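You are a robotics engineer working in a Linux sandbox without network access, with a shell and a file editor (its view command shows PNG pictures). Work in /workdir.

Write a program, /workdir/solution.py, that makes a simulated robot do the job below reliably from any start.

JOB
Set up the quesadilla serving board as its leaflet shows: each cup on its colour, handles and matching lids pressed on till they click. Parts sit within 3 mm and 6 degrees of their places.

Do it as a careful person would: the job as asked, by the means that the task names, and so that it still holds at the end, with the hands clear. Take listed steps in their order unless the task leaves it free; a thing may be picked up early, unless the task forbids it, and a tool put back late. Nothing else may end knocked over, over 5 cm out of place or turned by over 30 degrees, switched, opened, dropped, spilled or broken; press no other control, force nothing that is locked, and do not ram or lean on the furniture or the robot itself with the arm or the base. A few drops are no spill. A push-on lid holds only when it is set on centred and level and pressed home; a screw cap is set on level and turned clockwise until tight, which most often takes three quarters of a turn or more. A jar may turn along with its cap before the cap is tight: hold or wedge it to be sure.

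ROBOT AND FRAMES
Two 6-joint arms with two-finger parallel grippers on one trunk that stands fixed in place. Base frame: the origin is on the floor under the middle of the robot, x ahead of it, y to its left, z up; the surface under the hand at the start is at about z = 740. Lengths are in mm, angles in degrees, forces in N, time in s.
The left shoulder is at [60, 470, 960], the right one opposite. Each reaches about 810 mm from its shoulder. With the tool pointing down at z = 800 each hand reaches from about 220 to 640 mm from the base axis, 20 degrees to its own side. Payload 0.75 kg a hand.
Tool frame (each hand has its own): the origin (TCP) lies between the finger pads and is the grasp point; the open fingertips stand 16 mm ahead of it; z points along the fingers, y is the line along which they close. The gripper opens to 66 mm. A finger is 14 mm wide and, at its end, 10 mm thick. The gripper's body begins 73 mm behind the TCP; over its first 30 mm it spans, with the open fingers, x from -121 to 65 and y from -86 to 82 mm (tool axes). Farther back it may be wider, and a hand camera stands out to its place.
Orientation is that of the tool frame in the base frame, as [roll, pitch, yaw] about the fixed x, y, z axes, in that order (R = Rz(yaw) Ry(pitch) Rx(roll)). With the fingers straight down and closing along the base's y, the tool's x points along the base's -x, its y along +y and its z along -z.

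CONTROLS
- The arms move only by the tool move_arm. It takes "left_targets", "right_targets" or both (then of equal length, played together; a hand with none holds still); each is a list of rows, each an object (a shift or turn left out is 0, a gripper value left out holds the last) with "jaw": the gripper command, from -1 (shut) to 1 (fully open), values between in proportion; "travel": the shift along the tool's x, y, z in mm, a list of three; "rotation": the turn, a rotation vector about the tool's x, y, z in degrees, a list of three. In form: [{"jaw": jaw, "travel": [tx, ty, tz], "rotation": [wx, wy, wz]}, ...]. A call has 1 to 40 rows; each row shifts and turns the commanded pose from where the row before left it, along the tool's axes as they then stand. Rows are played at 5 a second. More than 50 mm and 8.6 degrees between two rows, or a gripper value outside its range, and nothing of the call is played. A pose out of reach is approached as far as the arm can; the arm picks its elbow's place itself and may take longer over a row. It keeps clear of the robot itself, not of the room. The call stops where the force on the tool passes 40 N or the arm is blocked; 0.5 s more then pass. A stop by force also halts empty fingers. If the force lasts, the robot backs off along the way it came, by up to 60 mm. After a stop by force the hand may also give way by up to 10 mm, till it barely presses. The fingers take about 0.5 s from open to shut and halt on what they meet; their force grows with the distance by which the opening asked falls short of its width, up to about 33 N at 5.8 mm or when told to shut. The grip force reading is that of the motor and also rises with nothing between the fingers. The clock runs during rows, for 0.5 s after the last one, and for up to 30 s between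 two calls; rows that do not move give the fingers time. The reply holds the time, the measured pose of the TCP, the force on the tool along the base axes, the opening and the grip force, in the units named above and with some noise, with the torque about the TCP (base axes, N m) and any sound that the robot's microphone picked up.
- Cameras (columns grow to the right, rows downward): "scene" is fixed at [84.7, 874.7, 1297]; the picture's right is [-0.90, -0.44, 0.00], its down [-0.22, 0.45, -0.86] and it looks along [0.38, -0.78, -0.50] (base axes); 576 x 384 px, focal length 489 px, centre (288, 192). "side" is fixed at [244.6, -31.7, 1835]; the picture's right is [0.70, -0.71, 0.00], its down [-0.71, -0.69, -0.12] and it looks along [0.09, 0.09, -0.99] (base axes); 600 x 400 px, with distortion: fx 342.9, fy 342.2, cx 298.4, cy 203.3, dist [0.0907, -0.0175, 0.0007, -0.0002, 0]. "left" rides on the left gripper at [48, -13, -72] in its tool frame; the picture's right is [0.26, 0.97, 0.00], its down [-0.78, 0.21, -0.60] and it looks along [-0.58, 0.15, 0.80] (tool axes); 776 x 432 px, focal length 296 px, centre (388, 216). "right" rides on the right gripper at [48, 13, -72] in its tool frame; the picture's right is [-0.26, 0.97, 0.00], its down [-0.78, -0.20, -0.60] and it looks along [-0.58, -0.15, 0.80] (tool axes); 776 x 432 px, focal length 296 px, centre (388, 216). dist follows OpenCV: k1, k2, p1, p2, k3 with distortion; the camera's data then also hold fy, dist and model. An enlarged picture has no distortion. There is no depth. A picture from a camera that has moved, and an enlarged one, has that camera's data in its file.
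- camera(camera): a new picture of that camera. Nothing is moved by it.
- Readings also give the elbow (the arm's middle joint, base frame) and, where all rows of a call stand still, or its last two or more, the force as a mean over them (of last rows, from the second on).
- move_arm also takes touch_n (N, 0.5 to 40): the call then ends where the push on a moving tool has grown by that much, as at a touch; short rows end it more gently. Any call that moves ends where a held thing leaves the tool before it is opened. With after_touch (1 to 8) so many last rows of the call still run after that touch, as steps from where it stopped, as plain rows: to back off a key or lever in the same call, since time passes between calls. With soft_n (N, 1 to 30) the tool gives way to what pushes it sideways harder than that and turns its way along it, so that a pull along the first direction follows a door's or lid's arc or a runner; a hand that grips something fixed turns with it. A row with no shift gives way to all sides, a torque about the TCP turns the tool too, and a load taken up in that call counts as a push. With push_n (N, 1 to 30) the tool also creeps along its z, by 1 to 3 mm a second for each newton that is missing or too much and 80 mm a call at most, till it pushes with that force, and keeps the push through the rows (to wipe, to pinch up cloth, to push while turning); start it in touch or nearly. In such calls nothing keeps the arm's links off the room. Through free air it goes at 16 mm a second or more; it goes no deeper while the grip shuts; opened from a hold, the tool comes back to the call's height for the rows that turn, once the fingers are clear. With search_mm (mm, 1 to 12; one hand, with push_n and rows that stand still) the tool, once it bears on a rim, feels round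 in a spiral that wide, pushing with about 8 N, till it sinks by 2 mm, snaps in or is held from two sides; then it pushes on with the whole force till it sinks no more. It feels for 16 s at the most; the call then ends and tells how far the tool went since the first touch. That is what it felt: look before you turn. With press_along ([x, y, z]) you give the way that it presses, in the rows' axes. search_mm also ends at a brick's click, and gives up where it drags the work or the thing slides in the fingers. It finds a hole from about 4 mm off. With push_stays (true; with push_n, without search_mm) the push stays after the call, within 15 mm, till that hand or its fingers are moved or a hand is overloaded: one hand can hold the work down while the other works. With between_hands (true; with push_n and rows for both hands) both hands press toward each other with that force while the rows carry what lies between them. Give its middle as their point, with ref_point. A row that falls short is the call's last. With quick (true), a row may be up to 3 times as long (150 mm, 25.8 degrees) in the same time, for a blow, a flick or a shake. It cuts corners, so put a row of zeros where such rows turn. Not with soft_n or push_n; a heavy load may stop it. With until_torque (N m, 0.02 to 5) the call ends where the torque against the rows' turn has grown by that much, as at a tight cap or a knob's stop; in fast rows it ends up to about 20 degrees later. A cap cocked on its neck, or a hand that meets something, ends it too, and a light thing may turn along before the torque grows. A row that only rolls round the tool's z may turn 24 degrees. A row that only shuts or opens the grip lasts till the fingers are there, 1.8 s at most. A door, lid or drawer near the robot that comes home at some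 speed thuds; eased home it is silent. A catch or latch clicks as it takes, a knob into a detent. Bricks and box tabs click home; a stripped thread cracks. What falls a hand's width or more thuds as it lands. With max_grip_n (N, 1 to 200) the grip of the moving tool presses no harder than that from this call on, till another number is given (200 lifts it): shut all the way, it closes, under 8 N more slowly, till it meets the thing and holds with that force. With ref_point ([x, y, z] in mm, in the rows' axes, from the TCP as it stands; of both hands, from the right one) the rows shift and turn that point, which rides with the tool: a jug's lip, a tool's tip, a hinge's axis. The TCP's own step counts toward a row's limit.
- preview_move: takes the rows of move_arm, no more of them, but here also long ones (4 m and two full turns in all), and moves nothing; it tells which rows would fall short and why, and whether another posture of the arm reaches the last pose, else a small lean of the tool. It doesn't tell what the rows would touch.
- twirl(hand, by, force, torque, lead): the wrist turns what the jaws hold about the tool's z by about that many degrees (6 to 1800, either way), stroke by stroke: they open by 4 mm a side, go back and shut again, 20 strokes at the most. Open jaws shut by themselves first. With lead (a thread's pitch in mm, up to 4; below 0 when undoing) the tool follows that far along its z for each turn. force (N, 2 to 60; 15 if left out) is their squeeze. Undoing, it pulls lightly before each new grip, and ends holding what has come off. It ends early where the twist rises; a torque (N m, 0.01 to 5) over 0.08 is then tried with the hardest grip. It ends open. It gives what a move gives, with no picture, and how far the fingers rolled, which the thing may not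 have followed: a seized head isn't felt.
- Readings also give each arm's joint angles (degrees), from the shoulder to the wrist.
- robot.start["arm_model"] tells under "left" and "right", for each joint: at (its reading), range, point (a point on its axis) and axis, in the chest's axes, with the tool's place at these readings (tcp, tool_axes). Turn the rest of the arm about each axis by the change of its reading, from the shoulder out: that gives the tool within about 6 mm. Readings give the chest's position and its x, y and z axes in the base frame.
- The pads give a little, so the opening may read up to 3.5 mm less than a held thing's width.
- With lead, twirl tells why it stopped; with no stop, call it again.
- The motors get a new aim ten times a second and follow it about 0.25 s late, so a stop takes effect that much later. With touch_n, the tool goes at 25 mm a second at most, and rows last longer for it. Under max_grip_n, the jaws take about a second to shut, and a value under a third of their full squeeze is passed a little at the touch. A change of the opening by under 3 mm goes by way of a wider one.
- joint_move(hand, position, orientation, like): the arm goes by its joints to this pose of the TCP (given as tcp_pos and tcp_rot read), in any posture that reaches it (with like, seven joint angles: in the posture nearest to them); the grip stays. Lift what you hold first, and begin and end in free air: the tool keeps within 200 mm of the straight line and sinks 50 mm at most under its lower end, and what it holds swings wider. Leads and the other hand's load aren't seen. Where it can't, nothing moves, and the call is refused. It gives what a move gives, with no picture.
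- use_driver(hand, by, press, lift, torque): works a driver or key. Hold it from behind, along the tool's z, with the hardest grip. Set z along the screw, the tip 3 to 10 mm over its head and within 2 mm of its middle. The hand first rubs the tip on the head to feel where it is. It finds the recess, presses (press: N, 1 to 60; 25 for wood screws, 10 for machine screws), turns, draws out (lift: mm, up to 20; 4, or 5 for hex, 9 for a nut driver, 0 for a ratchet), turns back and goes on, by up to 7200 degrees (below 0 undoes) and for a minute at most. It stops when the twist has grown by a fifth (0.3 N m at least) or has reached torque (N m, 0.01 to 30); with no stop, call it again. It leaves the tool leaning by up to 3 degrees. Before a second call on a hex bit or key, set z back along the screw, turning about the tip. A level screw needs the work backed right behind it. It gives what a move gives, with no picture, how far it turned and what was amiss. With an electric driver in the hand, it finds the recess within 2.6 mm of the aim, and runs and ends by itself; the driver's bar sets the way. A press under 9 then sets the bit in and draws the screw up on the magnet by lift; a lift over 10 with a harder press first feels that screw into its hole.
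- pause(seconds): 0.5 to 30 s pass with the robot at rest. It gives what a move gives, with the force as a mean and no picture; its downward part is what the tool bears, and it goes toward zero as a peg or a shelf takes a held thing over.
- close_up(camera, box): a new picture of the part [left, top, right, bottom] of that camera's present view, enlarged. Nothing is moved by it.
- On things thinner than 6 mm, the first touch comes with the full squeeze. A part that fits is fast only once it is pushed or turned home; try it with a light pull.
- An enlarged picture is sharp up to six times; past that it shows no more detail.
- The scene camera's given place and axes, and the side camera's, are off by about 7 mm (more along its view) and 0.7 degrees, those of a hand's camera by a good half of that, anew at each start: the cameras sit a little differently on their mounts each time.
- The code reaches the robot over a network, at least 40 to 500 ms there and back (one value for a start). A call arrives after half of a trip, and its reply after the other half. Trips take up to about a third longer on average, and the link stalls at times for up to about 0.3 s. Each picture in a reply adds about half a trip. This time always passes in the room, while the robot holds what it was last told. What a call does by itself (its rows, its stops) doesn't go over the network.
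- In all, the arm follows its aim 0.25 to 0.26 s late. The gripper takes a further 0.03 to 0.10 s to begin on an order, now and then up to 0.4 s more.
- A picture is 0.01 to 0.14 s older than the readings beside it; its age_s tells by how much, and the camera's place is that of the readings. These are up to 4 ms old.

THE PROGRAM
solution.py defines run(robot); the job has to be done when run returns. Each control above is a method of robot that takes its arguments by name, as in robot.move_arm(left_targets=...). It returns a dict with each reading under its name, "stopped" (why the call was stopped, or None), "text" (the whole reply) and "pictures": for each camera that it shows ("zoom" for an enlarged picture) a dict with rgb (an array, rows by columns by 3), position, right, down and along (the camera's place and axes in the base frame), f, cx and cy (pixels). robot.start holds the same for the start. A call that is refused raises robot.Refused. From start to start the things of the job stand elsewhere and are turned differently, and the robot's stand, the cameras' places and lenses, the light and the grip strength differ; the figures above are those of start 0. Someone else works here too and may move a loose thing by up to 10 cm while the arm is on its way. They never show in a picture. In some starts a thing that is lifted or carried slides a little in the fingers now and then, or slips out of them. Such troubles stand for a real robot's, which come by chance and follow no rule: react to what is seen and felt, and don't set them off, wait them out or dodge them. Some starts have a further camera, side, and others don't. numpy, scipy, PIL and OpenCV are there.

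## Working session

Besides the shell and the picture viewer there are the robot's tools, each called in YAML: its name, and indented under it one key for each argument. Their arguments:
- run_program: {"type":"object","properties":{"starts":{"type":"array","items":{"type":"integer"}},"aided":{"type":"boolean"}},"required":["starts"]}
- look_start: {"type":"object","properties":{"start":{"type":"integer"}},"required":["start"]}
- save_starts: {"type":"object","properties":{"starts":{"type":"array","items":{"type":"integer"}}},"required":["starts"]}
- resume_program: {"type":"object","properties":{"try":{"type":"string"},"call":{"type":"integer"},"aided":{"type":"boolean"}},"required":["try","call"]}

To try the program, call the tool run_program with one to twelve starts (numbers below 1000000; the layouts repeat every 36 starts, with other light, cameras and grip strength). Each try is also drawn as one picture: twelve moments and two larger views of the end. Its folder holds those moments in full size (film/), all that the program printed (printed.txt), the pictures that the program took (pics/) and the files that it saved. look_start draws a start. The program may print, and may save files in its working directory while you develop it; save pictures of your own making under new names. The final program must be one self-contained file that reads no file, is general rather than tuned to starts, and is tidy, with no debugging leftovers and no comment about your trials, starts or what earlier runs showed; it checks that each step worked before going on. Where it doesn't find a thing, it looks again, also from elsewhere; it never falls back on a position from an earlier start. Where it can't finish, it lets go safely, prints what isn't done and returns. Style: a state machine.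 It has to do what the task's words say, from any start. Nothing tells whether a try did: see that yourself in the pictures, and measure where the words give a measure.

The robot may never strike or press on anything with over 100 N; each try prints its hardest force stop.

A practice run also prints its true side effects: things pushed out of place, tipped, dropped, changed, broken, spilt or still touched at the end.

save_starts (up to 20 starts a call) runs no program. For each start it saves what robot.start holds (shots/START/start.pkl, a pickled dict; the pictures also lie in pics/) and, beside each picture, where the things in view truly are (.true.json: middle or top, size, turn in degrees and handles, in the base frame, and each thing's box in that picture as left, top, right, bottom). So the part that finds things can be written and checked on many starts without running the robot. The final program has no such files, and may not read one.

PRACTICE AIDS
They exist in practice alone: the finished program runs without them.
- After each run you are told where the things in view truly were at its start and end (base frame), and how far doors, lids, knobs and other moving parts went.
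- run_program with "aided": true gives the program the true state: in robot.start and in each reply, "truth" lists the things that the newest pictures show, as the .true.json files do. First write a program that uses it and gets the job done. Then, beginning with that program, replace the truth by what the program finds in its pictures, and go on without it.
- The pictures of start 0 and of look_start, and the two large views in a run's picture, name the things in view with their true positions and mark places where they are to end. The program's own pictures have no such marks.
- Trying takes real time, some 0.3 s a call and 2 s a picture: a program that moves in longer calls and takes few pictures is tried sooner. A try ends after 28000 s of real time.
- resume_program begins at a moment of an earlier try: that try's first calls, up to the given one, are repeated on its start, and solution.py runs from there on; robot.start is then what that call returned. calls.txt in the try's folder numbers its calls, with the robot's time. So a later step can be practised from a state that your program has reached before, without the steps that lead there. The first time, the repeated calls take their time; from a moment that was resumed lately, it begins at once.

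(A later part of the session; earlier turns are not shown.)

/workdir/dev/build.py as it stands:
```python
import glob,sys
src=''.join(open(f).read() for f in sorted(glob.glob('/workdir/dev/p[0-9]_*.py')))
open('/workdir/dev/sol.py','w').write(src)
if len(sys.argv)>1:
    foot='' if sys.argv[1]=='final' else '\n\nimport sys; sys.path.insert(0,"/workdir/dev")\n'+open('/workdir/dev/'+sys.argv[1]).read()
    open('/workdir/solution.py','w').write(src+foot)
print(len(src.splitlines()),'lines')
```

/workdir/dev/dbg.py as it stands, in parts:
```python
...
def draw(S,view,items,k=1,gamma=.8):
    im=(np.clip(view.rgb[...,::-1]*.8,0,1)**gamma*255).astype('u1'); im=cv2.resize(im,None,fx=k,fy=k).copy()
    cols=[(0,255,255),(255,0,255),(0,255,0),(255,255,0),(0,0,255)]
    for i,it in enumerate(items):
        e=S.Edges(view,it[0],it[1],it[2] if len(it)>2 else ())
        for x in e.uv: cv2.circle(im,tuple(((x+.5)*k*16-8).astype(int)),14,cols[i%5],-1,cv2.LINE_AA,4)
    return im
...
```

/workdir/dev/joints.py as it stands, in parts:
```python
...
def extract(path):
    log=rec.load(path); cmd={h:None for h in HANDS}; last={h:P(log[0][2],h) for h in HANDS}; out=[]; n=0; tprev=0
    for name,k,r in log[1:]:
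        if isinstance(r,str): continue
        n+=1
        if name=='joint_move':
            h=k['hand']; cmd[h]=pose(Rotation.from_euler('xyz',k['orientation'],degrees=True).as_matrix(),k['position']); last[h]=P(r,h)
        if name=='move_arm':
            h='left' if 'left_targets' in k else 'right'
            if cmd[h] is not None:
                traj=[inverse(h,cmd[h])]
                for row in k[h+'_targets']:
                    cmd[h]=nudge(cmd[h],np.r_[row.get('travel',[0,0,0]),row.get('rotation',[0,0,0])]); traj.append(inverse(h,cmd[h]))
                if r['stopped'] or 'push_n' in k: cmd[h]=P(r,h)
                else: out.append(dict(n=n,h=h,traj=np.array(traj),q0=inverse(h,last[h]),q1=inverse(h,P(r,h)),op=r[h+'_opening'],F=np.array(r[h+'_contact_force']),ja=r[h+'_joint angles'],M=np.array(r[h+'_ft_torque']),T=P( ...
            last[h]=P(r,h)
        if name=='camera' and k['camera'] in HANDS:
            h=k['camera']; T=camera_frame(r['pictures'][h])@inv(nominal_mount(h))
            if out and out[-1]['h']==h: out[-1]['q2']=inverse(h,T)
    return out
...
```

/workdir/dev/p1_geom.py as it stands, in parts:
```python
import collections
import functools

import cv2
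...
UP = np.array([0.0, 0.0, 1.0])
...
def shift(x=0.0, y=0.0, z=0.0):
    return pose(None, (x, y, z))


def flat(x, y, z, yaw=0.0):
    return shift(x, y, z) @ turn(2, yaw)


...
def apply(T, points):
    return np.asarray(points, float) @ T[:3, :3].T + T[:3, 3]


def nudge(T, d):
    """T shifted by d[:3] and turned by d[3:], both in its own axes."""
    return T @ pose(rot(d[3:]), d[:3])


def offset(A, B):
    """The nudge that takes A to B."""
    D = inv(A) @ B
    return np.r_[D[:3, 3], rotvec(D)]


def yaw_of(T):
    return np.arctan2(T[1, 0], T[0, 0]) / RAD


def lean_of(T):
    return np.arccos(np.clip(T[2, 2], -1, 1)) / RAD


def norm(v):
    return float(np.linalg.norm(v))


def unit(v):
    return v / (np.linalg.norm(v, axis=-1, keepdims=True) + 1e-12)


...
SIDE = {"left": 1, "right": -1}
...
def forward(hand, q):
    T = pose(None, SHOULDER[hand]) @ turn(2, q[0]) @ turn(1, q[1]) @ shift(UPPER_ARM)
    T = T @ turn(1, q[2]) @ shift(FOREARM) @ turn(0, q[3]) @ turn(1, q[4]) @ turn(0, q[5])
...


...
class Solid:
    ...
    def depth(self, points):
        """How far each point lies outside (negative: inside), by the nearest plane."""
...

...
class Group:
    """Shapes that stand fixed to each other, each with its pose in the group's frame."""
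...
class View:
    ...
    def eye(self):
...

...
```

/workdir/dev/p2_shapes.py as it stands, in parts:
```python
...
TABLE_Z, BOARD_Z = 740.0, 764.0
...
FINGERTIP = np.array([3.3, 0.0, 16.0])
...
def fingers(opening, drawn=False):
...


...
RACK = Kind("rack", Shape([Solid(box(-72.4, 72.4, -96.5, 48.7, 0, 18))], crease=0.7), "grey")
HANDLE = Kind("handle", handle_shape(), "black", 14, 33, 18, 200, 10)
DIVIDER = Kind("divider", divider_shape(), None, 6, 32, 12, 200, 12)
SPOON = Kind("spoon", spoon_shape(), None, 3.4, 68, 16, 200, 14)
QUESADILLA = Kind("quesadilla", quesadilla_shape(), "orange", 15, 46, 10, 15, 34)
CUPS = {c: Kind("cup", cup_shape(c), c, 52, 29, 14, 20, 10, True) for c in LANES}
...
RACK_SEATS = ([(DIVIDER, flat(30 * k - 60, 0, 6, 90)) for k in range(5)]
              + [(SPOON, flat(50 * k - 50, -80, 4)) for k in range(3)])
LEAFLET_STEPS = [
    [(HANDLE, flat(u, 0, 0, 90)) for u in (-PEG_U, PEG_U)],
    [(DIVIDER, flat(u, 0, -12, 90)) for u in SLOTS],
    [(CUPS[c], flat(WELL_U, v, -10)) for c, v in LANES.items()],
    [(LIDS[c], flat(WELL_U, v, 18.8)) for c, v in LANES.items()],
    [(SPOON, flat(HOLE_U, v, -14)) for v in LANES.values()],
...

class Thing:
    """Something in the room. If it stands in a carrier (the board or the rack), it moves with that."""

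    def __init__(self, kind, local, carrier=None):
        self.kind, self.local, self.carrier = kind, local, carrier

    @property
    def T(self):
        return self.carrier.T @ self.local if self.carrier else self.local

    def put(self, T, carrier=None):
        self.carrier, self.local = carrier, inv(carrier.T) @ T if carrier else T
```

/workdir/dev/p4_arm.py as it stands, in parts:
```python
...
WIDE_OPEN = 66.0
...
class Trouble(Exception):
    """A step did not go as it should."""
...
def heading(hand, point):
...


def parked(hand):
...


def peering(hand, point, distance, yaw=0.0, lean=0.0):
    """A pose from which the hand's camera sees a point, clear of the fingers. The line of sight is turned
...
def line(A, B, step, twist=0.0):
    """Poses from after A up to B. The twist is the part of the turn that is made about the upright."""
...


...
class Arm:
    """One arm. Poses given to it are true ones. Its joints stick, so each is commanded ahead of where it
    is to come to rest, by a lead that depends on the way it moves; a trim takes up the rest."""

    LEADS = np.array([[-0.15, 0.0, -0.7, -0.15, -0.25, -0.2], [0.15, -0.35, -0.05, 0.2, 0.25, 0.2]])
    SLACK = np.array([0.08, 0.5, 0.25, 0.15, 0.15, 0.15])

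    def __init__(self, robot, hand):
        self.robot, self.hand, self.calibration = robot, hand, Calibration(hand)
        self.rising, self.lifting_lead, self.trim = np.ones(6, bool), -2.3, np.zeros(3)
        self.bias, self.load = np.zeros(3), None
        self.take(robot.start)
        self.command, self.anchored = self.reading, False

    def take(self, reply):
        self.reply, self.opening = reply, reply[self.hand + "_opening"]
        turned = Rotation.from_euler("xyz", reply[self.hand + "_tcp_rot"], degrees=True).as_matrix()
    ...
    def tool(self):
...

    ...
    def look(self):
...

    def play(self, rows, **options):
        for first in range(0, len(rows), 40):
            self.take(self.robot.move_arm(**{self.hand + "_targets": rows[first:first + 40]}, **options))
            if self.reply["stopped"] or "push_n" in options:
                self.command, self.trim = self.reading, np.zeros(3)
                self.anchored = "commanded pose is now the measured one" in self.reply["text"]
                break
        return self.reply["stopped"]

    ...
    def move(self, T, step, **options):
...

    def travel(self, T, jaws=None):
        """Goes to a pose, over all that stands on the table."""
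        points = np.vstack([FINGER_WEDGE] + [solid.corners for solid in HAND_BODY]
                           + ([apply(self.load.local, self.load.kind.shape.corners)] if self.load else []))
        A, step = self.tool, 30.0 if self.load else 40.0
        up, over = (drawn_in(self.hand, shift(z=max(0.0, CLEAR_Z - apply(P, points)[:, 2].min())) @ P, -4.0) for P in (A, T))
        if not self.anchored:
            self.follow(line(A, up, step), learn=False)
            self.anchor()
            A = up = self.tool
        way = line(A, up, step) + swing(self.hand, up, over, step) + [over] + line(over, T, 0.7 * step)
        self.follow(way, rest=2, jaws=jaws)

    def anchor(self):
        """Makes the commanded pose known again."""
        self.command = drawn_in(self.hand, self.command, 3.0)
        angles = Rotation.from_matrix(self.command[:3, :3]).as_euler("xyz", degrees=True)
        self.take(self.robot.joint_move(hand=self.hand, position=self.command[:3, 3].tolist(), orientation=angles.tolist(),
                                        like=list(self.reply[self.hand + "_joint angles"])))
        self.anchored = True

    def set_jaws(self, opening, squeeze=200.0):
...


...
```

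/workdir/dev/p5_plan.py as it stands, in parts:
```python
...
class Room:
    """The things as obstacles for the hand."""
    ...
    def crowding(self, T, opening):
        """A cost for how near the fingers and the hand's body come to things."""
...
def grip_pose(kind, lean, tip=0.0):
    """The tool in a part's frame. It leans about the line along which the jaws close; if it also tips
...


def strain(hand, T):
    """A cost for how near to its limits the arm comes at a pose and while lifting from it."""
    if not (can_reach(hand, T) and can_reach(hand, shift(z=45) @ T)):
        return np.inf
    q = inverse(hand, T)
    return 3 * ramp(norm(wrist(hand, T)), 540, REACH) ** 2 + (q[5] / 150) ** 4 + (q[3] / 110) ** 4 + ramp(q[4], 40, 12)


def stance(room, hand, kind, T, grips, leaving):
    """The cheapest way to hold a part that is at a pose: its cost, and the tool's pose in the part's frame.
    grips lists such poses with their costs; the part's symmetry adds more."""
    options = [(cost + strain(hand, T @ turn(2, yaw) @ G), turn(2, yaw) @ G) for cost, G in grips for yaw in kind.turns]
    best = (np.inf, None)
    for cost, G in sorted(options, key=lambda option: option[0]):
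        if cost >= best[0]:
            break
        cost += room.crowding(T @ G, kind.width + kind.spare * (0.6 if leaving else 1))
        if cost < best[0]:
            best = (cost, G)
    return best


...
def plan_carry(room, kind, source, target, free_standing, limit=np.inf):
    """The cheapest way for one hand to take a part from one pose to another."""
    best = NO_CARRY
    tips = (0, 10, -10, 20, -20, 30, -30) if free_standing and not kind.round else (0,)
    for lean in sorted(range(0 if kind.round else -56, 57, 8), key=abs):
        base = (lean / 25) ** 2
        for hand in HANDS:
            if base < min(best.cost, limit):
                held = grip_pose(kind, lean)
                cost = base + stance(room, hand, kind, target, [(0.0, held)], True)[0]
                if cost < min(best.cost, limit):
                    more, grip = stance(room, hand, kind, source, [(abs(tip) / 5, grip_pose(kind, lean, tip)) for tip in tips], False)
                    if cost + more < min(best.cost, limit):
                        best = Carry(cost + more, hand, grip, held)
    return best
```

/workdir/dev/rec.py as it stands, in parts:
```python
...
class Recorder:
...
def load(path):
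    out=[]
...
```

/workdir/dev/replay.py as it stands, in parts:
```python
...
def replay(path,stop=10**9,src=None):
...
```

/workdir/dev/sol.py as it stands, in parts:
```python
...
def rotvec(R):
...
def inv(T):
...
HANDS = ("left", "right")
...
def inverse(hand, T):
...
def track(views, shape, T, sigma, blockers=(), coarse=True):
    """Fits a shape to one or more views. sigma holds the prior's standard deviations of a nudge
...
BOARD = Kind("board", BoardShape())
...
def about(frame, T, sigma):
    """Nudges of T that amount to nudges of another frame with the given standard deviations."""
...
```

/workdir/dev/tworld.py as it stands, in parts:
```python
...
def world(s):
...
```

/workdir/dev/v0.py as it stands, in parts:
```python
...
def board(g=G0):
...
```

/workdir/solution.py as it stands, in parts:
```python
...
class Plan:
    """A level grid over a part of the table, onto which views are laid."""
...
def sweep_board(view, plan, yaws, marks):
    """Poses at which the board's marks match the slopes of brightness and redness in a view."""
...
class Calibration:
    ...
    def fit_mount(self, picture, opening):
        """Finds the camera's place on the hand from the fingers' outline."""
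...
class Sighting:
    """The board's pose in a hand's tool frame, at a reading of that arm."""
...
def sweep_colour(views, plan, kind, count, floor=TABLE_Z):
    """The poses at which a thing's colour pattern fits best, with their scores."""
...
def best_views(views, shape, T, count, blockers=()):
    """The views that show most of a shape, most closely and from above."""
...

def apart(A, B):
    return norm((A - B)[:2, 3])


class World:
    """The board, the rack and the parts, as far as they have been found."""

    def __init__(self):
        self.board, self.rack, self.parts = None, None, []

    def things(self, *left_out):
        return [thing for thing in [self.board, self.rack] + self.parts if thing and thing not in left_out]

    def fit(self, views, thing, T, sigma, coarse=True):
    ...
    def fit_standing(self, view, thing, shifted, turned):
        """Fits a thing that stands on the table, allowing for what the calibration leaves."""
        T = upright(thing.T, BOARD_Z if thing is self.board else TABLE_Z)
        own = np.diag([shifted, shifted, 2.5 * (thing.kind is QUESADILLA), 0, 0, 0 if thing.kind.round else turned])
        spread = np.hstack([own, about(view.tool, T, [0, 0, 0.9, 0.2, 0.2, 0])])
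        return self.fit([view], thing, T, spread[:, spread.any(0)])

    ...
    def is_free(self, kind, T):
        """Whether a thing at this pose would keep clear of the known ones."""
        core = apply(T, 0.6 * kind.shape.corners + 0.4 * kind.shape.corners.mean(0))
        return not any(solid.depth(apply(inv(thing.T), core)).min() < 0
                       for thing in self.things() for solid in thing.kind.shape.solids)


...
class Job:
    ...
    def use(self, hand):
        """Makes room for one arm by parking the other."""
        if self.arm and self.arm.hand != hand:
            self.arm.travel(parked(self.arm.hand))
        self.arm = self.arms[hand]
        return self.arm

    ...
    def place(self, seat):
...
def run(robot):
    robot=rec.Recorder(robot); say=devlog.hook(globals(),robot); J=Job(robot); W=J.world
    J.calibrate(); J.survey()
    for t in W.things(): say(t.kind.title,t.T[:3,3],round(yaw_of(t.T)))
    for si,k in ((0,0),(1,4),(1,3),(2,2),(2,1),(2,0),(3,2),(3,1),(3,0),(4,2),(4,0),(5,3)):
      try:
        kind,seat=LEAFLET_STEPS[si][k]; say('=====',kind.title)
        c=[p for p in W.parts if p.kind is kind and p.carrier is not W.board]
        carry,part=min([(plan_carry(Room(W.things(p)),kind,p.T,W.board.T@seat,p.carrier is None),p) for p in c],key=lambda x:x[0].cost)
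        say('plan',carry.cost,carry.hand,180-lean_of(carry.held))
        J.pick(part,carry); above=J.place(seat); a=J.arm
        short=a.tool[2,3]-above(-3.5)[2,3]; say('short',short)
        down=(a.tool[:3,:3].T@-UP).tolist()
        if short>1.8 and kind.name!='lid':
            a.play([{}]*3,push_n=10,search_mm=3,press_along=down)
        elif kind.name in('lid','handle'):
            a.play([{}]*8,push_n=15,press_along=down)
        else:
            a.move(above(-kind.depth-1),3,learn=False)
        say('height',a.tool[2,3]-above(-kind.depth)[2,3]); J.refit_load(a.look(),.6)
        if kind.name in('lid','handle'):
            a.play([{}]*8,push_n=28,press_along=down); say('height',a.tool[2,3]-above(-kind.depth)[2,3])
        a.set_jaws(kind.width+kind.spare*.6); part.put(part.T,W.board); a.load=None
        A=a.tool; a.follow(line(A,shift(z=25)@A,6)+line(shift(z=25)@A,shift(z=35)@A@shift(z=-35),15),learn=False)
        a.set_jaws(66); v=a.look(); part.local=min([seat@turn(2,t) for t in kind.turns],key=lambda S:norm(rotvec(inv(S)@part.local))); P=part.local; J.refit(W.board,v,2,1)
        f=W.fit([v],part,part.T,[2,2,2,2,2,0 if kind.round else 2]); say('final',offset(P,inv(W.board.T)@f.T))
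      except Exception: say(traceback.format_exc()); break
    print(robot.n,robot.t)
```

View /tmp/m.png

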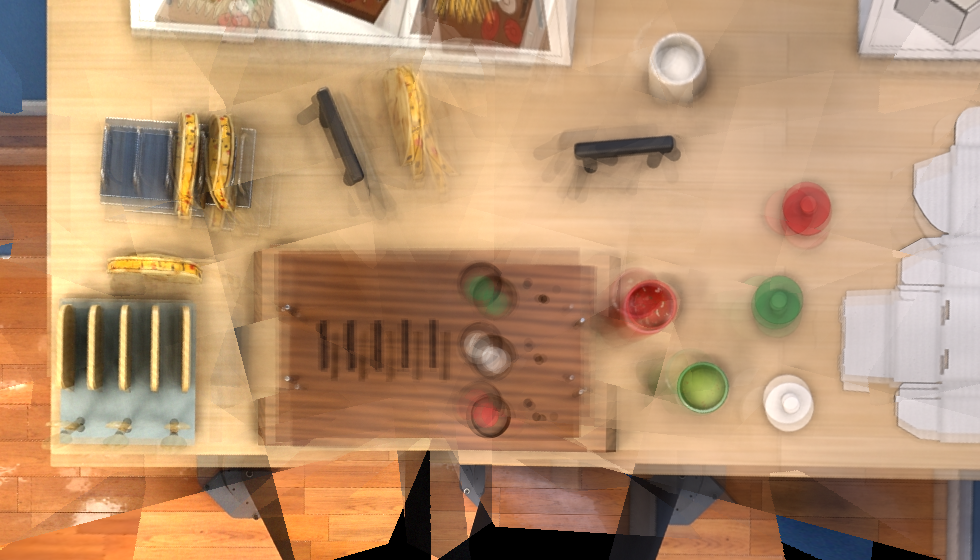

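```bash
cd /workdir/dev; cat > /tmp/s.py <<'E'
import sys; sys.path.insert(0,'/workdir/dev')
import replay, dbg, numpy as np, cv2, pickle, time
from sol import *
np.set_printoptions(suppress=True,precision=1,linewidth=220,floatmode='fixed',sign=' ')
g,J,fits=replay.replay('/workdir/runs/012_start9',49)
V=J.views; B=J.world.board.T
for h in HANDS: print(h,J.arms[h].calibration.values)
for i,v in enumerate(V):
    h='left' if i<len(V)//2 else 'right'
    f=track([v],BOARD.shape,B,about(v.tool,B,[6,6,6,2,2,2]))
    C=B@inv(f.T)@v.tool
    print(i,h[0],'q',inverse(h,v.reading).round().astype(int),'sup %.2f seen %3.0f'%(f.support,f.seen),'tool err',(C-v.tool)[:3,3],rotvec(C@inv(v.tool)),'board',(f.T-B)[:3,3])
E
python /tmp/s.py 2>&1 | tail -32
```

```text
END end of record
left [-1.5  0.3  0.1  2.2 -2.6  0.6 -0.1 -0.2 -0.3 -0.1  0.0  0.0]
right [-0.1  0.4 -0.4 -1.9  1.6 -0.1 -0.0  0.1  0.1  0.0  0.1 -0.0]
0 l q [-53 -45  40   0  95 -46] sup 0.93 seen 367 tool err [-10.0  -8.5  -0.2] [-0.2  0.3 -1.2] board [ 11.1  10.2   0.4]
1 l q [-51 -24  18   5 101  48] sup 0.90 seen 259 tool err [-11.1 -10.0  -0.1] [ 0.0 -0.0 -1.1] board [ 10.8   9.9   0.1]
2 l q [-46 -58  85  -3  44   2] sup 0.89 seen 321 tool err [-9.8 -9.3  0.1] [-0.0 -0.0 -1.1] board [10.7  9.9 -0.2]
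3 l q [ -48  -35   45   -1   83 -102] sup 0.94 seen 260 tool err [-10.8  -9.8  -0.1] [ 0.1 -0.1 -1.0] board [ 10.6   9.8   0.1]
4 l q [-53 -47  66  10  65 -57] sup 0.93 seen 287 tool err [-10.8  -9.2  -0.2] [-0.0 -0.1 -1.1] board [ 10.7   9.9   0.2]
5 l q [-46 -28  34  -3  89 -10] sup 0.92 seen 297 tool err [-10.7 -10.2   0.2] [ 0.1 -0.1 -1.0] board [10.6  9.8 -0.2]
6 l q [-29 -33  28  -6  87 -30] sup 0.00 seen   0 tool err [ 0.0  0.0  0.0] [ 0.0  0.0  0.0] board [ 0.0  0.0  0.0]
7 l q [-12 -37  34  -4  92 -13] sup 0.00 seen   0 tool err [ 0.0  0.0  0.0] [ 0.0  0.0  0.0] board [ 0.0  0.0  0.0]
8 l q [-12 -46  51  -5 101 -13] sup 0.83 seen  11 tool err [-2.4  0.1 -0.3] [ 0.2  0.9 -0.9] board [10.6 -2.0 -0.0]
9 l q [-20 -74  93  -7  86 -20] sup 0.83 seen  20 tool err [-2.3 12.2  1.0] [ 1.0  0.5 -0.4] board [  5.8 -15.0   4.7]
10 l q [-13 -74  94 -17  70 -99] sup 0.00 seen   0 tool err [ 0.0  0.0  0.0] [ 0.0  0.0  0.0] board [ 0.0  0.0  0.0]
11 r q [ 56 -41  36  -1  83  47] sup 0.89 seen 362 tool err [-0.4  0.2  0.0] [ 0.0 -0.0  0.1] board [ 0.3 -0.3 -0.1]
12 r q [ 57 -29  29  -6  77 -46] sup 0.93 seen 279 tool err [ 0.1  0.1 -0.1] [-0.1  0.1  0.0] board [ 0.1  0.1  0.1]
13 r q [ 53 -44  61   3  50  -2] sup 0.87 seen 278 tool err [-0.2  0.1 -0.1] [-0.1 -0.1 -0.0] board [-0.1  0.0  0.2]
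14 r q [ 55 -26  29   1  77 101] sup 0.85 seen 287 tool err [-0.4  0.0  0.2] [-0.0 -0.1 -0.0] board [ 0.2 -0.0 -0.2]
15 r q [ 60 -28  31  -9  77  51] sup 0.87 seen 326 tool err [ 0.6  0.1 -0.1] [-0.1  0.1 -0.0] board [-0.3  0.1  0.2]
16 r q [ 53 -23  25   3  77   8] sup 0.89 seen 249 tool err [ 0.1  0.0  0.2] [ 0.0 -0.0 -0.0] board [-0.1 -0.1 -0.2]
17 r q [ 34 -35  34   6  73  32] sup 0.00 seen   0 tool err [ 0.0  0.0  0.0] [ 0.0  0.0  0.0] board [ 0.0  0.0  0.0]
18 r q [ 18 -38  37   4  84  18] sup 0.00 seen   0 tool err [ 0.0  0.0  0.0] [ 0.0  0.0  0.0] board [ 0.0  0.0  0.0]
19 r q [ 20 -43  44   7  99  20] sup 0.63 seen  39 tool err [-2.6  2.7 -1.3] [ 0.0  0.7 -0.6] board [ 1.6 -3.6  0.2]
20 r q [ 30 -68  86   9  83  28] sup 0.85 seen  77 tool err [-1.3  1.9  3.7] [-0.4  0.2  0.2] board [ 2.9 -0.8 -1.3]
21 r q [ 23 -71  89  16  65 109] sup 0.00 seen   0 tool err [ 0.0  0.0  0.0] [ 0.0  0.0  0.0] board [ 0.0  0.0  0.0]
```

```bash
cd /workdir/dev; python - <<'E'
s=open('p1_geom.py').read()
s=s.replace("import collections\nimport functools","import collections\nimport enum\nimport functools")
open('p1_geom.py','w').write(s)

s=open('p2_shapes.py').read()
a=s.index('class Thing:')
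s=s[:a]+'''class Thing:
    """Something in the room. If it stands in a carrier (the board, the rack or a hand), it moves with that."""

    def __init__(self, kind, local=None, carrier=None):
        self.kind, self.local, self.carrier = kind, local, carrier

    @property
    def located(self):
        return self.local is not None and (self.carrier is None or self.carrier.located)

    @property
    def T(self):
        return self.carrier.T @ self.local if self.carrier else self.local

    def put(self, T, carrier=None):
        self.carrier, self.local = carrier, inv(carrier.T) @ T if carrier else T


class Seat:
    """A place on the board for a part. One that belongs to no step of the leaflet is a stop on the board's top."""

    def __init__(self, kind, local, step=None):
        self.kind, self.local, self.step = kind, local, step
        self.depth = 0.0 if step is None else kind.depth
        self.part, self.tries = None, 0
'''
open('p2_shapes.py','w').write(s)

s=open('p4_arm.py').read()
s=s.replace('''    SLACK = np.array([0.08, 0.5, 0.25, 0.15, 0.15, 0.15])
''','''    SLACK = np.array([0.08, 0.5, 0.25, 0.15, 0.15, 0.15])
    LAG_AFTER_PUSH = np.array([0, -0.4, -0.8, 0, 0, 0])
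    located = True
''')
s=s.replace('''                self.command, self.trim = self.reading, np.zeros(3)
                self.anchored = "commanded pose is now the measured one" in self.reply["text"]
''','''                self.command = forward(self.hand, inverse(self.hand, self.reading) + self.LAG_AFTER_PUSH)
                self.trim, self.anchored = np.zeros(3), False
''')
s=s.replace('''    def travel(self''','''    def settle(self, T, within):
        """Moves to a pose, and corrects itself till it is that near to it in the level plane."""
        for _ in range(5):
            self.move(T, 3)
            if apart(self.tool, T) < within and abs(self.tool[2, 3] - T[2, 3]) < 1.5:
                break

    def lift(self, height):
        """Goes straight up, gently at first."""
        A = self.tool
        self.move(shift(z=8) @ A, 3, learn=False)
        self.trim[:2] += 0.7 * np.clip((A - self.tool)[:2, 3], -5, 5)
        self.follow(line(shift(z=8) @ A, shift(z=18) @ A, 5) + line(shift(z=18) @ A, shift(z=height) @ A, 10), learn=self.anchored)

    def press(self, force, **options):
        """Pushes straight down; tells whether a click was heard."""
        self.play([{}] * (3 if options else 8), push_n=force, press_along=(-UP @ self.tool[:3, :3]).tolist(), **options)
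        return self.clicked()

    def clicked(self):
        return any("snap" in line_ or "click" in line_ for line_ in self.reply["text"].splitlines() if line_.startswith("heard"))

    def holds(self, kind):
        return max(kind.width - 4, 1.0) < self.opening < kind.width + 2.5

    def travel(self''')
s=s.replace('''            self.anchor()
            A = up''','''            self.anchor()
            A = up''')
s=s.replace("        self.anchored = True\n","        self.trim, self.anchored = np.zeros(3), True\n")
open('p4_arm.py','w').write(s)

s=open('p1_geom.py').read()
s=s.replace('''def unit(v):''','''def apart(A, B):
    return norm((A - B)[:2, 3])


def unit(v):''')
open('p1_geom.py','w').write(s)

s=open('p5_plan.py').read()
s=s.replace('''def strain(''','''def looking(T, near):
    """Where the tool halts to look at what it is to grip at pose T."""
    up, back = (14, 18) if near else (20, 50)
    return shift(z=up) @ T @ shift(z=-back)


def strain(''')
s=s.replace('''        cost += room.crowding(T @ G, kind.width + kind.spare * (0.6 if leaving else 1))
''','''        cost += room.crowding(T @ G, kind.width + kind.spare * (0.6 if leaving else 1))
        if cost < best[0] and not leaving:
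            cost += 0.5 * sum(room.crowding(looking(T @ G, near), WIDE_OPEN) for near in (True, False))
''')
s=s.replace("[(abs(tip) / 5, grip_pose(kind, lean, tip)) for tip in tips]","[(3 * bool(tip) + abs(tip) / 5, grip_pose(kind, lean, tip)) for tip in tips]")
open('p5_plan.py','w').write(s)
E
cat > p6_world.py <<'E'


# ---------------------------------------------------------------- what is known of the table

def upright(T, z):
    return flat(T[0, 3], T[1, 3], z, yaw_of(T))


class World:
    """The board, the rack and the parts, as far as they have been found."""

    def __init__(self):
        self.board, self.rack = Thing(BOARD), Thing(RACK)
        self.parts = [Thing(kind, local, self.rack) for kind, local in RACK_SEATS]
        self.parts += [Thing(kind) for step in LEAFLET_STEPS for kind, _ in step if kind.colour]
        self.board_yaw, self.mistaken = 0.0, []

    def things(self, *left_out):
        return [thing for thing in [self.board, self.rack] + self.parts if thing.located and thing not in left_out]

    def missing(self):
        return [thing for thing in [self.board, self.rack] + self.parts if thing.local is None]

    def riders(self, thing):
        return [part for part in self.parts if part.carrier is thing]

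    def shape(self, thing):
        """A thing's shape, together with all that stands in it."""
        return Group([(thing.kind.shape, np.eye(4))] + [(part.kind.shape, part.local) for part in self.riders(thing)])

    def blockers(self, thing, T):
        return [(other.kind.shape, other.T) for other in self.things(thing, *self.riders(thing)) if apart(other.T, T) < 260]

    def fit(self, views, thing, T, sigma):
        return track(views, self.shape(thing), T, sigma, self.blockers(thing, T))

    def fit_standing(self, view, thing, T, shifted, turned):
        """Fits a thing that stands on the table, allowing for what the calibration leaves."""
        T = upright(T, BOARD_Z if thing is self.board else TABLE_Z + 2 * (thing.kind is QUESADILLA))
        own = np.diag([shifted, shifted, 2.0 * (thing.kind is QUESADILLA), 0, 0, 0 if thing.kind.round else turned])
        spread = np.hstack([own, about(view.tool, T, [0, 0, 1.0, 0.2, 0.2, 0])])
        return self.fit([view], thing, T, spread[:, spread.any(0)])

    def candidates(self, views, plan, thing):
        if thing is self.board:
            outline = BOARD.shape.marks[BOARD.shape.marks[:, 12] == 0.5]
            yaws = self.board_yaw + np.arange(-45, 46, 3)
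            return [(1.0, T) for view in views for _, T in sweep_board(view, plan, yaws, outline)]
        wanted = sum(other.kind is thing.kind for other in self.parts)
        return sweep_colour(views, plan, thing.kind, 4 * wanted + 5) if thing.kind.colour else []

    def spot(self, views, plan, thing):
        """The likeliest poses of a thing in the views, each with its merit, best first."""
        found = []
        for score, T in self.candidates(views, plan, thing):
            near = best_views(views, self.shape(thing), T, 2) if score > 0.15 and self.is_free(thing, T) else []
            fits = [self.fit_standing(view, thing, T, 5, 5) for view in near]
            fits = [fit for fit in fits if fit.seen > 15]
            if fits:
                agreed = len(fits) == 2 and apart(fits[0].T, fits[1].T) < 8
                merit = np.mean([fit.support for fit in fits]) * min(1.0, 0.5 + score) * (1.0 if agreed else 0.8)
                doubted = any(kind is thing.kind and apart(place, T) < 25 for kind, place in self.mistaken)
                found.append((merit - 0.15 * doubted, fits[0].T))
        return sorted(found, key=lambda item: -item[0])

    def find(self, views, plan):
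        """Looks for all missing things in the views. Returns places that are worth a closer look."""
        hints, spotted = [], {}
        for thing in self.missing():
            if thing.kind not in spotted:
                spotted[thing.kind] = self.spot(views, plan, thing)
            free = [(merit, T) for merit, T in spotted[thing.kind] if self.is_free(thing, T)]
            if free and free[0][0] > 0.52:
                thing.put(free[0][1])
            else:
                hints += [T[:3, 3] for merit, T in free[:2] if merit > 0.28]
        return hints

    def is_free(self, thing, T):
        """Whether a thing at this pose would keep clear of the known ones."""
        corners = thing.kind.shape.corners
        core = apply(T, np.vstack([scale * corners + (1 - scale) * corners.mean(0) for scale in (0.2, 0.6)]))
        return not any(solid.depth(apply(inv(other.T), core)).min() < 0
                       for other in self.things(thing, *self.riders(thing)) for solid in other.kind.shape.solids)
E
cat > p7_job.py <<'E'


# ---------------------------------------------------------------- the job

State = enum.Enum("State", "CALIBRATE SURVEY CHOOSE SEARCH APPROACH GRASP ALIGN INSERT RELEASE CHECK RECOVER INSPECT FINISH DONE")
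TRIES = 6
CALIBRATION_SIGHTS = ((230, -50, 5), (220, 0, 35), (200, 100, 15), (210, 45, 28), (190, 10, 12))
SURVEY_SIGHTS = ((620, 70, 0), (640, 270, 0), (480, 290, 0), (330, 270, 0), (430, 250, 90))


class Job:
    """The state machine. Each state is a method that returns the next state."""

    def __init__(self, robot):
        self.robot, self.world = robot, World()
        self.arms = {hand: Arm(robot, hand) for hand in HANDS}
        self.arm = self.arms["right"]
        self.seats = [Seat(kind, local, n) for n, step in enumerate(LEAFLET_STEPS) for kind, local in step]
        self.pictures, self.hints = [], []
        self.goal = self.seat = self.part = self.carry = self.aim = None
        self.setbacks, self.inspections = 0, 0

    def run(self):
        state = State.CALIBRATE
        while state is not State.DONE:
            try:
                state = self.step(state)
            except (Trouble, self.robot.Refused) as trouble:
                print(f"{state.name}: {trouble}")
                self.setbacks += 1
                state = State.DONE if state is State.FINISH else State.RECOVER if self.setbacks < 40 else State.FINISH

    def step(self, state):
        return getattr(self, state.name.lower())()

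    # ---- looking

    def use(self, hand):
        """Makes room for one arm by parking the other."""
        if self.arm.hand != hand:
            self.arm.travel(parked(self.arm.hand))
        self.arm = self.arms[hand]
        return self.arm

    def peer(self, point, distance, yaw=0.0, lean=0.0):
        """A view of a point from the hand in use, if it can reach a place for that."""
        arm = self.arm
        T = peering(arm.hand, point, distance, yaw, lean)
        if T is None:
            return None
        arm.travel(T, None if arm.load else WIDE_OPEN)
        view = arm.look()
        view.blockers += [(arm.load.kind.shape, arm.load.T)] if arm.load else []
        return view

    def lose(self, thing):
        """Gives up what is known of a thing's place, and looks there first."""
        self.hints.insert(0, thing.T[:3, 3])
        if thing is self.world.board:
            self.world.board_yaw = yaw_of(thing.T)
        thing.carrier = thing.local = None

    def refit(self, thing, view, shifted, turned):
        """Corrects the pose of a thing on the table by a view; tells whether it is still there."""
        fit = self.world.fit_standing(view, thing, thing.T, shifted, turned)
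        if fit.support > 0.45:
            thing.put(fit.T)
        return fit.support > 0.45

    def refit_load(self, view):
        """Finds how the held part sits between the fingers now."""
        part = self.arm.load
        pads = view.tool @ shift(*FINGERTIP - (0, 0, 7))
        fits = []
        for slide in (1.0, 3.5):
            spread = about(pads, part.T, [1.5 * slide, 0.5, 1.5 * slide, 1.2, 2.0 * slide, 0.9])
            spread[5] *= not part.kind.round
            fits.append(self.world.fit([view], part, part.T, spread))
        fit = fits[fits[1].support > fits[0].support + 0.08]
        if fit.support > 0.3:
            part.put(fit.T, self.arm)

    # ---- states

    def calibrate(self):
        """Finds the board and, by views of it from many sides, where each hand truly is."""
        sightings, board = [], None
        for hand in HANDS:
            self.arms[hand].anchor()
        for hand in HANDS:
            arm, side = self.use(hand), SIDE[hand]
            self.peer((400, 40 * side, BOARD_Z) if board is None else board[:3, 3], 320, 45 * side, 14)
            arm.calibration.fit_mount(arm.picture, round(arm.opening))
            view = arm.calibration.view(arm.picture, fingers(round(arm.opening)))
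            if board is None:
                board = sweep_board(view, Plan(200, 640, -340, 340, 3.0), np.arange(0, 360, 4), BOARD.shape.marks)[0][1]
            for n, sight in enumerate((None,) + CALIBRATION_SIGHTS):
                if sight:
                    view = self.peer(board[:3, 3], sight[0], sight[1] * side, sight[2])
                    if view is None:
                        continue
                self.pictures.append((arm, arm.picture))
                fit = track([view], BOARD.shape, board, about(view.tool, board, np.array([8, 8, 8, 2.5, 2.5, 2.5]) * (0.4 if n else 1)))
                if fit.support > 0.6:
                    sightings.append(Sighting(arm.calibration, view, fit))
                    board, misfit = calibrate([a.calibration for a in self.arms.values()], sightings, board)
            for x, y, yaw in SURVEY_SIGHTS:
                point = (x, board[1, 3] + y * side - 40 * (side < 0), TABLE_Z)
                if self.peer(point, 300, yaw * side - heading(hand, point), 8 * (x > 600)):
                    self.pictures.append((arm, arm.picture))
        self.world.board.put(board)
        return State.SURVEY

    def survey(self):
        """Finds the parts in the pictures taken so far."""
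        views = [arm.calibration.view(picture, fingers(66)) for arm, picture in self.pictures]
        middle = self.world.board.T[1, 3]
        self.hints = self.world.find(views, Plan(220, 780, middle - 540, middle + 440, 3.0))
        return State.CHOOSE

    def search(self):
        """Looks for the missing things at the next likely place."""
        x, y = self.hints.pop(0)[:2]
        if not self.arm.load and y * SIDE[self.arm.hand] < (-110 if x < 520 else -30):
            self.use("left" if y > 0 else "right")
        views = [self.peer((x, y, TABLE_Z), 330, yaw, 10) for yaw in (-50, 50)]
        views = [view for view in views if view]
        if views:
            self.world.find(views, Plan(x - 260, x + 260, y - 260, y + 260, 3.0))
        return State.CHOOSE

    def comb(self):
        """Plans a search of the whole table."""
        places = [np.array([x, y]) for x in (370, 600) for y in range(-540, 541, 180)]
        self.hints = sorted(places, key=lambda place: (place[1] * SIDE[self.arm.hand] < 0, abs(place[1])))

    def choose(self):
        """Decides which part goes where next, and by which hand."""
        world = self.world
        if not world.missing():
            self.hints = []
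        if self.hints:
            return State.SEARCH
        due = [seat for seat in self.seats if not seat.part and seat.tries < TRIES and not self.lacks_cup(seat)]
        if self.arm.load:
            return self.go_on_with_load()
        if not due:
            return State.INSPECT
        due = [seat for seat in due if seat.step == due[0].step]
        seated = [seat.part for seat in self.seats]
        loose = [part for part in world.things(*seated) if any(part.kind is seat.kind for seat in due)]
        ready = [seat for seat in due if any(part.kind is seat.kind for part in loose)]
        if not ready or not world.board.located:
            for seat in due:
                seat.tries += TRIES // 2
            self.comb()
            return State.CHOOSE
        self.goal = goal = max(ready, key=lambda seat: sum(apart(world.board.T @ seat.local, part.T) for part in loose))
        loose = [part for part in loose if part.kind is goal.kind]
        loose = [part for part in loose if apart(part.T, world.board.T @ goal.local) < 12] or loose
        self.part, self.carry, self.seat = plan_move(world, loose, goal, self.stops(goal))
        if self.part is None:
            raise Trouble(f"no way found to bring a {goal.kind.title} to its place")
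        return State.APPROACH

    def cup_under(self, seat):
        return next(other for other in self.seats if other.kind is CUPS[seat.kind.colour]).part

    def lacks_cup(self, seat):
        return seat.kind.name == "lid" and not self.cup_under(seat)

    def stops(self, goal):
        """Free places where a part can be put down on its way to the goal."""
        kind, stops = goal.kind, []
        if kind in (DIVIDER, SPOON, QUESADILLA):
            stops += [seat for seat in self.seats if seat.kind is kind and seat is not goal]
        if kind.colour:
            stops += [Seat(kind, flat(u, v, 0, yaw)) for u, v in ((-85, -72), (-85, 72), (-40, -72), (-40, 72))
                      for yaw in ((0,) if kind is not HANDLE else (0, 30, -30))]
        return [stop for stop in stops if self.world.is_free(Thing(kind), self.world.board.T @ stop.local)]

    def go_on_with_load(self):
        """Goes on with the held part; if its place can't be reached, it is put down at a stop."""
        if not self.world.board.located:
            return State.FINISH
        part, room = self.arm.load, Room(self.world.things(self.arm.load))
        for seat in ([self.seat] if self.goal.tries < TRIES else []) + self.stops(self.goal):
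            if stance(room, self.arm.hand, part.kind, self.world.board.T @ seat.local, [(0.0, inv(part.local))], True)[1] is not None:
                self.seat = seat
                return State.ALIGN
        return State.FINISH

    def approach(self):
        """Goes over the part, and makes sure of its pose from far and from near."""
        part, arm = self.part, self.use(self.carry.hand)
        thing, planned = part.carrier or part, part.T
        arm.travel(looking(part.T @ self.carry.grip, False), WIDE_OPEN)
        for near in (False, True):
            if near:
                arm.move(looking(part.T @ self.carry.grip, True), 14, rest=2)
            view = arm.look()
            if not self.refit(thing, view, *((1.5, 1.2) if near else (5, 4))):
                self.world.mistaken.append((thing.kind, thing.T))
                self.lose(thing)
                raise Trouble(f"the {thing.kind.title} is not where it was")
            if part.carrier is self.world.board:
                fit = self.world.fit([view], part, part.T, [2, 2, 0, 0, 0, 0 if part.kind.round else 2])
                part.put(fit.T, part.carrier)
            if apart(part.T, planned) > 12:
                return State.CHOOSE
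        return State.GRASP

    def grasp(self):
        arm, part, grip = self.arm, self.part, self.carry.grip
        kind, T = part.kind, part.T @ grip
        arm.move(shift(z=12) @ T @ shift(z=-8), 4, jaws=kind.width + kind.spare, rest=2)
        arm.move(shift(z=5) @ T, 6)
        arm.move(T, 2.5)
        if norm((arm.tool - T)[:3, 3]) > 2.5:
            arm.move(T, 2.5)
        slid = offset(grip, inv(part.T) @ arm.tool)
        if norm(slid[:3]) > 5:
            raise Trouble(f"the hand does not get to the {kind.title}")
        arm.set_jaws(0, kind.squeeze)
        if not arm.holds(kind):
            self.lose(part)
            raise Trouble(f"the fingers missed the {kind.title}")
        arm.load, part.carrier, part.local = part, arm, inv(nudge(self.carry.held, slid * (1, 0, 1, 0, 1, 0)))
        arm.lift(45)
        self.refit_load(arm.look())
        return State.CHOOSE

    def target(self):
        """The pose that the part is to have."""
        T = self.world.board.T @ self.aim
        if self.seat.depth and self.seat.kind.name == "lid":
            T[:2, 3] = self.cup_under(self.seat).T[:2, 3]
        return T

    def above(self, height):
        """The tool's pose that holds the part so high over its place."""
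        return shift(z=height) @ self.target() @ inv(self.arm.load.local)

    def height(self):
        return self.arm.load.T[2, 3] - self.target()[2, 3]

    def sight(self, shifted, turned):
        """Measures the held part and its place in one picture."""
        view, world = self.arm.look(), self.world
        self.refit_load(view)
        if not self.refit(world.board, view, shifted, turned):
            self.lose(world.board)
            raise Trouble("the board is not where it was")
        if self.seat.depth and self.seat.kind.name == "lid":
            cup = self.cup_under(self.seat)
            fit = world.fit([view], cup, cup.T, [0.7, 0.7, 0, 0, 0, 0])
            if fit.support > 0.45:
                cup.put(fit.T, world.board)

    def align(self):
        """Carries the part over its place and brings it in line with it."""
        arm, world, seat = self.arm, self.world, self.seat
        part, board = arm.load, world.board
        grip = stance(Room(world.things(part)), arm.hand, part.kind, board.T @ seat.local, [(0.0, inv(part.local))], True)[1]
        self.aim = seat.local @ grip @ part.local
        top = apply(board.T, world.shape(board).corners)[:, 2].max()
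        arm.travel(self.above(max(top + 8 - self.target()[2, 3], seat.depth + 26)))
        self.sight(3, 2)
        arm.move(self.above(seat.depth + 11), 8)
        self.sight(1, 0.6)
        arm.move(self.above(seat.depth + 5), 3)
        return State.INSERT

    def insert(self):
        """Lowers the part into its place and, if it is of that sort, presses it home."""
        arm, seat = self.arm, self.seat
        kind = seat.kind
        if not seat.depth or kind is QUESADILLA or kind.name == "cup":
            self.set_down()
        else:
            arm.settle(self.above(seat.depth + 2), 1.0)
            arm.move(self.above(seat.depth - 3.5), 1.5, learn=False)
            clicked = arm.clicked()
            if kind in (DIVIDER, SPOON) and self.height() < seat.depth - 2:
                arm.move(self.above(-1), 3, learn=False)
            if kind in (DIVIDER, SPOON):
                if self.height() > 2.0:
                    arm.press(10, search_mm=3)
            else:
                clicked = clicked or arm.press(14, search_mm=3) or arm.press(26)
                if not clicked:
                    raise Trouble(f"the {kind.title} did not click")
        if self.height() > 3.5:
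            raise Trouble(f"the {kind.title} does not go down into its place")
        return State.RELEASE

    def set_down(self):
        arm, seat = self.arm, self.seat
        if seat.depth:
            arm.settle(self.above(seat.depth + 2), 1.5)
        if seat.depth > 20:
            arm.move(self.above(12), 4)
            self.sight(0.7, 0.4)
        arm.move(self.above(4), 2.5)
        if self.height() > 7.5:
            arm.press(6, search_mm=3)
        else:
            arm.settle(self.above(0.8), 0.9)

    def release(self):
        arm, part = self.arm, self.arm.load
        target = self.target()
        arm.set_jaws(part.kind.width + 0.6 * part.kind.spare)
        part.put(target, self.world.board)
        arm.load, T = None, arm.tool
        arm.lift(32)
        arm.move(looking(T, False), 15, jaws=WIDE_OPEN, rest=2, learn=False)
        return State.CHECK

    def check(self):
        """Looks whether the part has stayed where it was put."""
        world, part, seat = self.world, self.part, self.seat
        view = self.arm.look()
        if not self.refit(world.board, view, 2, 1):
            self.lose(world.board)
        elif seat is self.goal and not self.is_in_place(view, part, seat):
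            raise Trouble(f"the {part.kind.title} does not sit right")
        if seat is self.goal:
            seat.part = part
        return State.CHOOSE

    def is_in_place(self, view, part, seat):
        kind, board = part.kind, self.world.board
        fit = self.world.fit([view], part, part.T, [2.5, 2.5, 1.5, 2, 2, 0 if kind.round else 2])
        error = offset(part.T, fit.T)
        return fit.support > 0.4 and norm(error[:3]) < 4.5 and norm(error[3:]) < 6

    def recover(self):
        """After a setback: gets the hand clear, and notes a part that it has lost."""
        arm, part = self.arm, self.arm.load
        if self.goal:
            self.goal.tries += 1
        arm.play([{}] * 2)
        if part and not arm.holds(part.kind):
            self.lose(part)
            arm.load = None
        if not arm.load and arm.opening < WIDE_OPEN - 8:
            arm.set_jaws(arm.opening + 8)
        arm.anchored = False
        arm.lift(40)
        return State.CHOOSE if self.world.board.located or self.hints else State.CALIBRATE

    def inspect(self):
        return State.FINISH

    def finish(self):
        """Takes the hands away and tells what isn't done."""
        for seat in self.seats:
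            if not seat.part:
                print(f"Not done: a {seat.kind.title} is not in its place.")
        self.arm.travel(parked(self.arm.hand))
        return State.DONE


def run(robot):
    Job(robot).run()
E
cat >> p5_plan.py <<'E'


def plan_move(world, parts, goal, stops):
    """Which of the parts to take, how, and where to: to the goal, or first to a stop from which it can be passed on."""
    board, kind = world.board.T, goal.kind
    best, cost = (None, None, None), np.inf
    rooms = {part: Room(world.things(part)) for part in parts}
    for part in parts:
        carry = plan_carry(rooms[part], kind, part.T, board @ goal.local, part.carrier is None, cost)
        if carry.cost < cost:
            best, cost = (part, carry, goal), carry.cost
    for part in (part for part in parts if part.carrier is not world.board or cost == np.inf):
        for stop in stops if cost > 9 else ():
            onward = plan_carry(rooms[part], kind, board @ stop.local, board @ goal.local, False, cost - 5)
            if onward.hand:
                carry = plan_carry(rooms[part], kind, part.T, board @ stop.local, part.carrier is None, cost - 5 - onward.cost)
                if carry.hand:
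                    best, cost = (part, carry, stop), carry.cost + onward.cost + 5
    return best
E
cat > x1.py <<'E'
import rec, devlog
def run(robot):
    robot=rec.Recorder(robot); say=devlog.hook(globals(),robot); J=Job(robot); J.run(); print(robot.n,'calls',round(robot.t))
E
cat > devlog.py <<'E'
"dev only: logging hooks, applied to the solution's globals"
import numpy as np, cv2, os, dbg, types, time, builtins
np.set_printoptions(suppress=True,precision=1,linewidth=220,floatmode='fixed')
def hook(g,robot,pics=True):
    S=types.SimpleNamespace(**g); Arm,World,Job=g['Arm'],g['World'],g['Job']
    os.makedirs('dbg',exist_ok=True); log=open('log.txt','w'); st={'quiet':0}
    def say(*a): print(robot.n,*a,file=log,flush=True)
    def pr(*a): say('!!',*a); builtins.print(robot.n,*a)
    g['say']=say; g['print']=pr
    follow=Arm.follow
    def f(s,poses,*a,**k):
        try: return follow(s,poses,*a,**k)
        finally:
            T=s.tool; W=poses[-1]
            say('move',s.hand[0],len(poses),W[:3,3],'err',T[:3,3]-W[:3,3],'%.1f'%S.norm(S.rotvec(T@S.inv(W))),'Fz',s.reply[s.hand+'_contact_force'][2],'op',s.opening,sound(s.reply))
    Arm.follow=f
    def sound(r):
        t=[l for l in r['text'].split('\n') if not l.startswith(('left_','right_','time_s','chest')) and l.strip() and 'joints allow' not in l]
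        return ' | '.join(t).replace('; the commanded pose is now the measured one','').replace('tool went since the first touch','went').replace('it sank and bears again, or is held from two sides','sank')[:300]
    play=Arm.play
    def p(s,rows,**k):
        r=play(s,rows,**k)
        if k: say('play',' '.join('%s=%s'%(a,b) for a,b in k.items() if a!='press_along'),s.tool[:3,3],'op',s.opening,'grip',s.reply[s.hand+'_grip_force'],'F',np.array(s.reply[s.hand+'_contact_force']),sound(s.reply))
        return r
    Arm.play=p
    fit=World.fit; cnt=[0]
    def w(s,views,thing,T,sigma,*a,**k):
        r=fit(s,views,thing,T,sigma,*a,**k)
        if st['quiet']: return r
        cnt[0]+=1
        say('fit',cnt[0],thing.kind.title,'sup %.2f seen %.0f share %.2f'%(r.support,r.seen,r.share),'d',S.offset(T,r.T),'at',r.T[:3,3])
        if pics:
            im=dbg.draw(S,views[0],[(s.shape(thing),r.T,s.blockers(thing,r.T))]); cv2.putText(im,'%d #%d %s %.2f'%(robot.n,cnt[0],thing.kind.title,r.support),(5,425),0,.6,(0,255,0),2)
            cv2.imwrite('dbg/%03d.jpg'%cnt[0],im)
        return r
    World.fit=w
    spot=World.spot
    def sp(s,views,plan,thing,*a):
        st['quiet']+=1
        try: r=spot(s,views,plan,thing,*a)
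        finally: st['quiet']-=1
        say('spot',thing.kind.title,' '.join('%.2f(%d,%d,%d)'%(m,T[0,3],T[1,3],S.yaw_of(T)) for m,T in r[:7])); return r
    World.spot=sp
    step=Job.step
    def stp(s,state):
        n=state.name
        if n=='APPROACH': say('=====',s.part.kind.title,'from',s.part.T[:3,3],'to',s.seat.local[:2,3],'' if s.seat is s.goal else 'RELAY',s.carry.hand,'cost %.1f lean %.0f tip %.0f'%(s.carry.cost,180-S.lean_of(s.carry.held),np.degrees(np.arcsin(abs(s.carry.grip[2,1])))))
        elif n=='RELEASE': say('--',n,'height %.1f'%s.height(),'off',(s.arm.load.T-s.target())[:2,3])
        elif n!='CHOOSE': say('--',n)
        return step(s,state)
    Job.step=stp
    return say
E
python build.py x1.py; cat > /tmp/t.py <<'E'
import sys,time; sys.path.insert(0,'/workdir/dev')
import replay
t=time.time()
g,J,fits=replay.replay('/workdir/runs/012_start9',48,src='/workdir/solution.py'); print(time.time()-t)
E
python /tmp/t.py 2>&1 | tail; tail -14 /tmp/rp/log.txt | cut -c1-220
```

```text
1542 lines
END end of record
33.467323780059814
45 move r 7 [ 359.2 -273.4  957.9] err [2.8 2.0 1.6] 0.3 Fz 0.6 op 65.8 
47 move r 15 [ 417.2 -269.8  957.9] err [0.4 0.7 4.4] 0.2 Fz 0.6 op 65.8 
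48 -- SURVEY
48 spot rack 0.74(428,353,-92) 0.53(428,353,-92) 0.51(429,383,-91) 0.19(314,349,97) 0.17(300,364,81)
48 spot handle 0.90(633,-134,94) 0.89(636,133,21) 0.89(636,133,21) 0.85(636,133,21) 0.52(631,-118,94) 0.33(259,70,-2)
48 spot red cup 0.62(472,-160,0) 0.46(471,-160,0) 0.44(475,-164,0) 0.31(569,-320,0) 0.29(572,-319,0) 0.26(748,-5,0) 0.25(566,-319,0)
48 spot white cup 0.73(723,-188,0) 0.36(374,-301,0) 0.29(748,-396,0) 0.29(754,172,0) 0.22(755,-453,0) 0.18(748,81,0) 0.18(739,-57,0)
48 spot green cup 0.77(392,-213,0) 0.58(392,-213,0) 0.31(388,-204,0) 0.28(481,-290,0) 0.26(477,-289,0) 0.26(481,-289,0) 0.21(481,-290,0)
48 spot red lid 0.89(576,-322,0) 0.77(577,-321,0) 0.71(577,-321,0) 0.67(576,-322,0) 0.61(576,-322,0)
48 spot white lid 0.93(376,-304,0) 0.30(772,-405,0) 0.26(768,-423,0) 0.24(755,-48,0) 0.19(605,-467,0) 0.18(575,-480,0) 0.17(771,-475,0)
48 spot green lid 0.89(479,-290,0) 0.77(479,-290,0) 0.70(479,-290,0) 0.69(479,-290,0) 0.69(479,-290,0)
48 spot quesadilla 0.72(618,287,174) 0.57(629,286,-4) 0.57(509,321,85) 0.51(604,287,-172) 0.47(667,64,10) 0.42(615,248,170) 0.39(596,253,-10)
48 -- SEARCH
48 move r 16 [ 340.0 -500.0 1030.0] err [ 77.5 230.9 -67.9] 84.9 Fz 0.6 op 65.8 
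```

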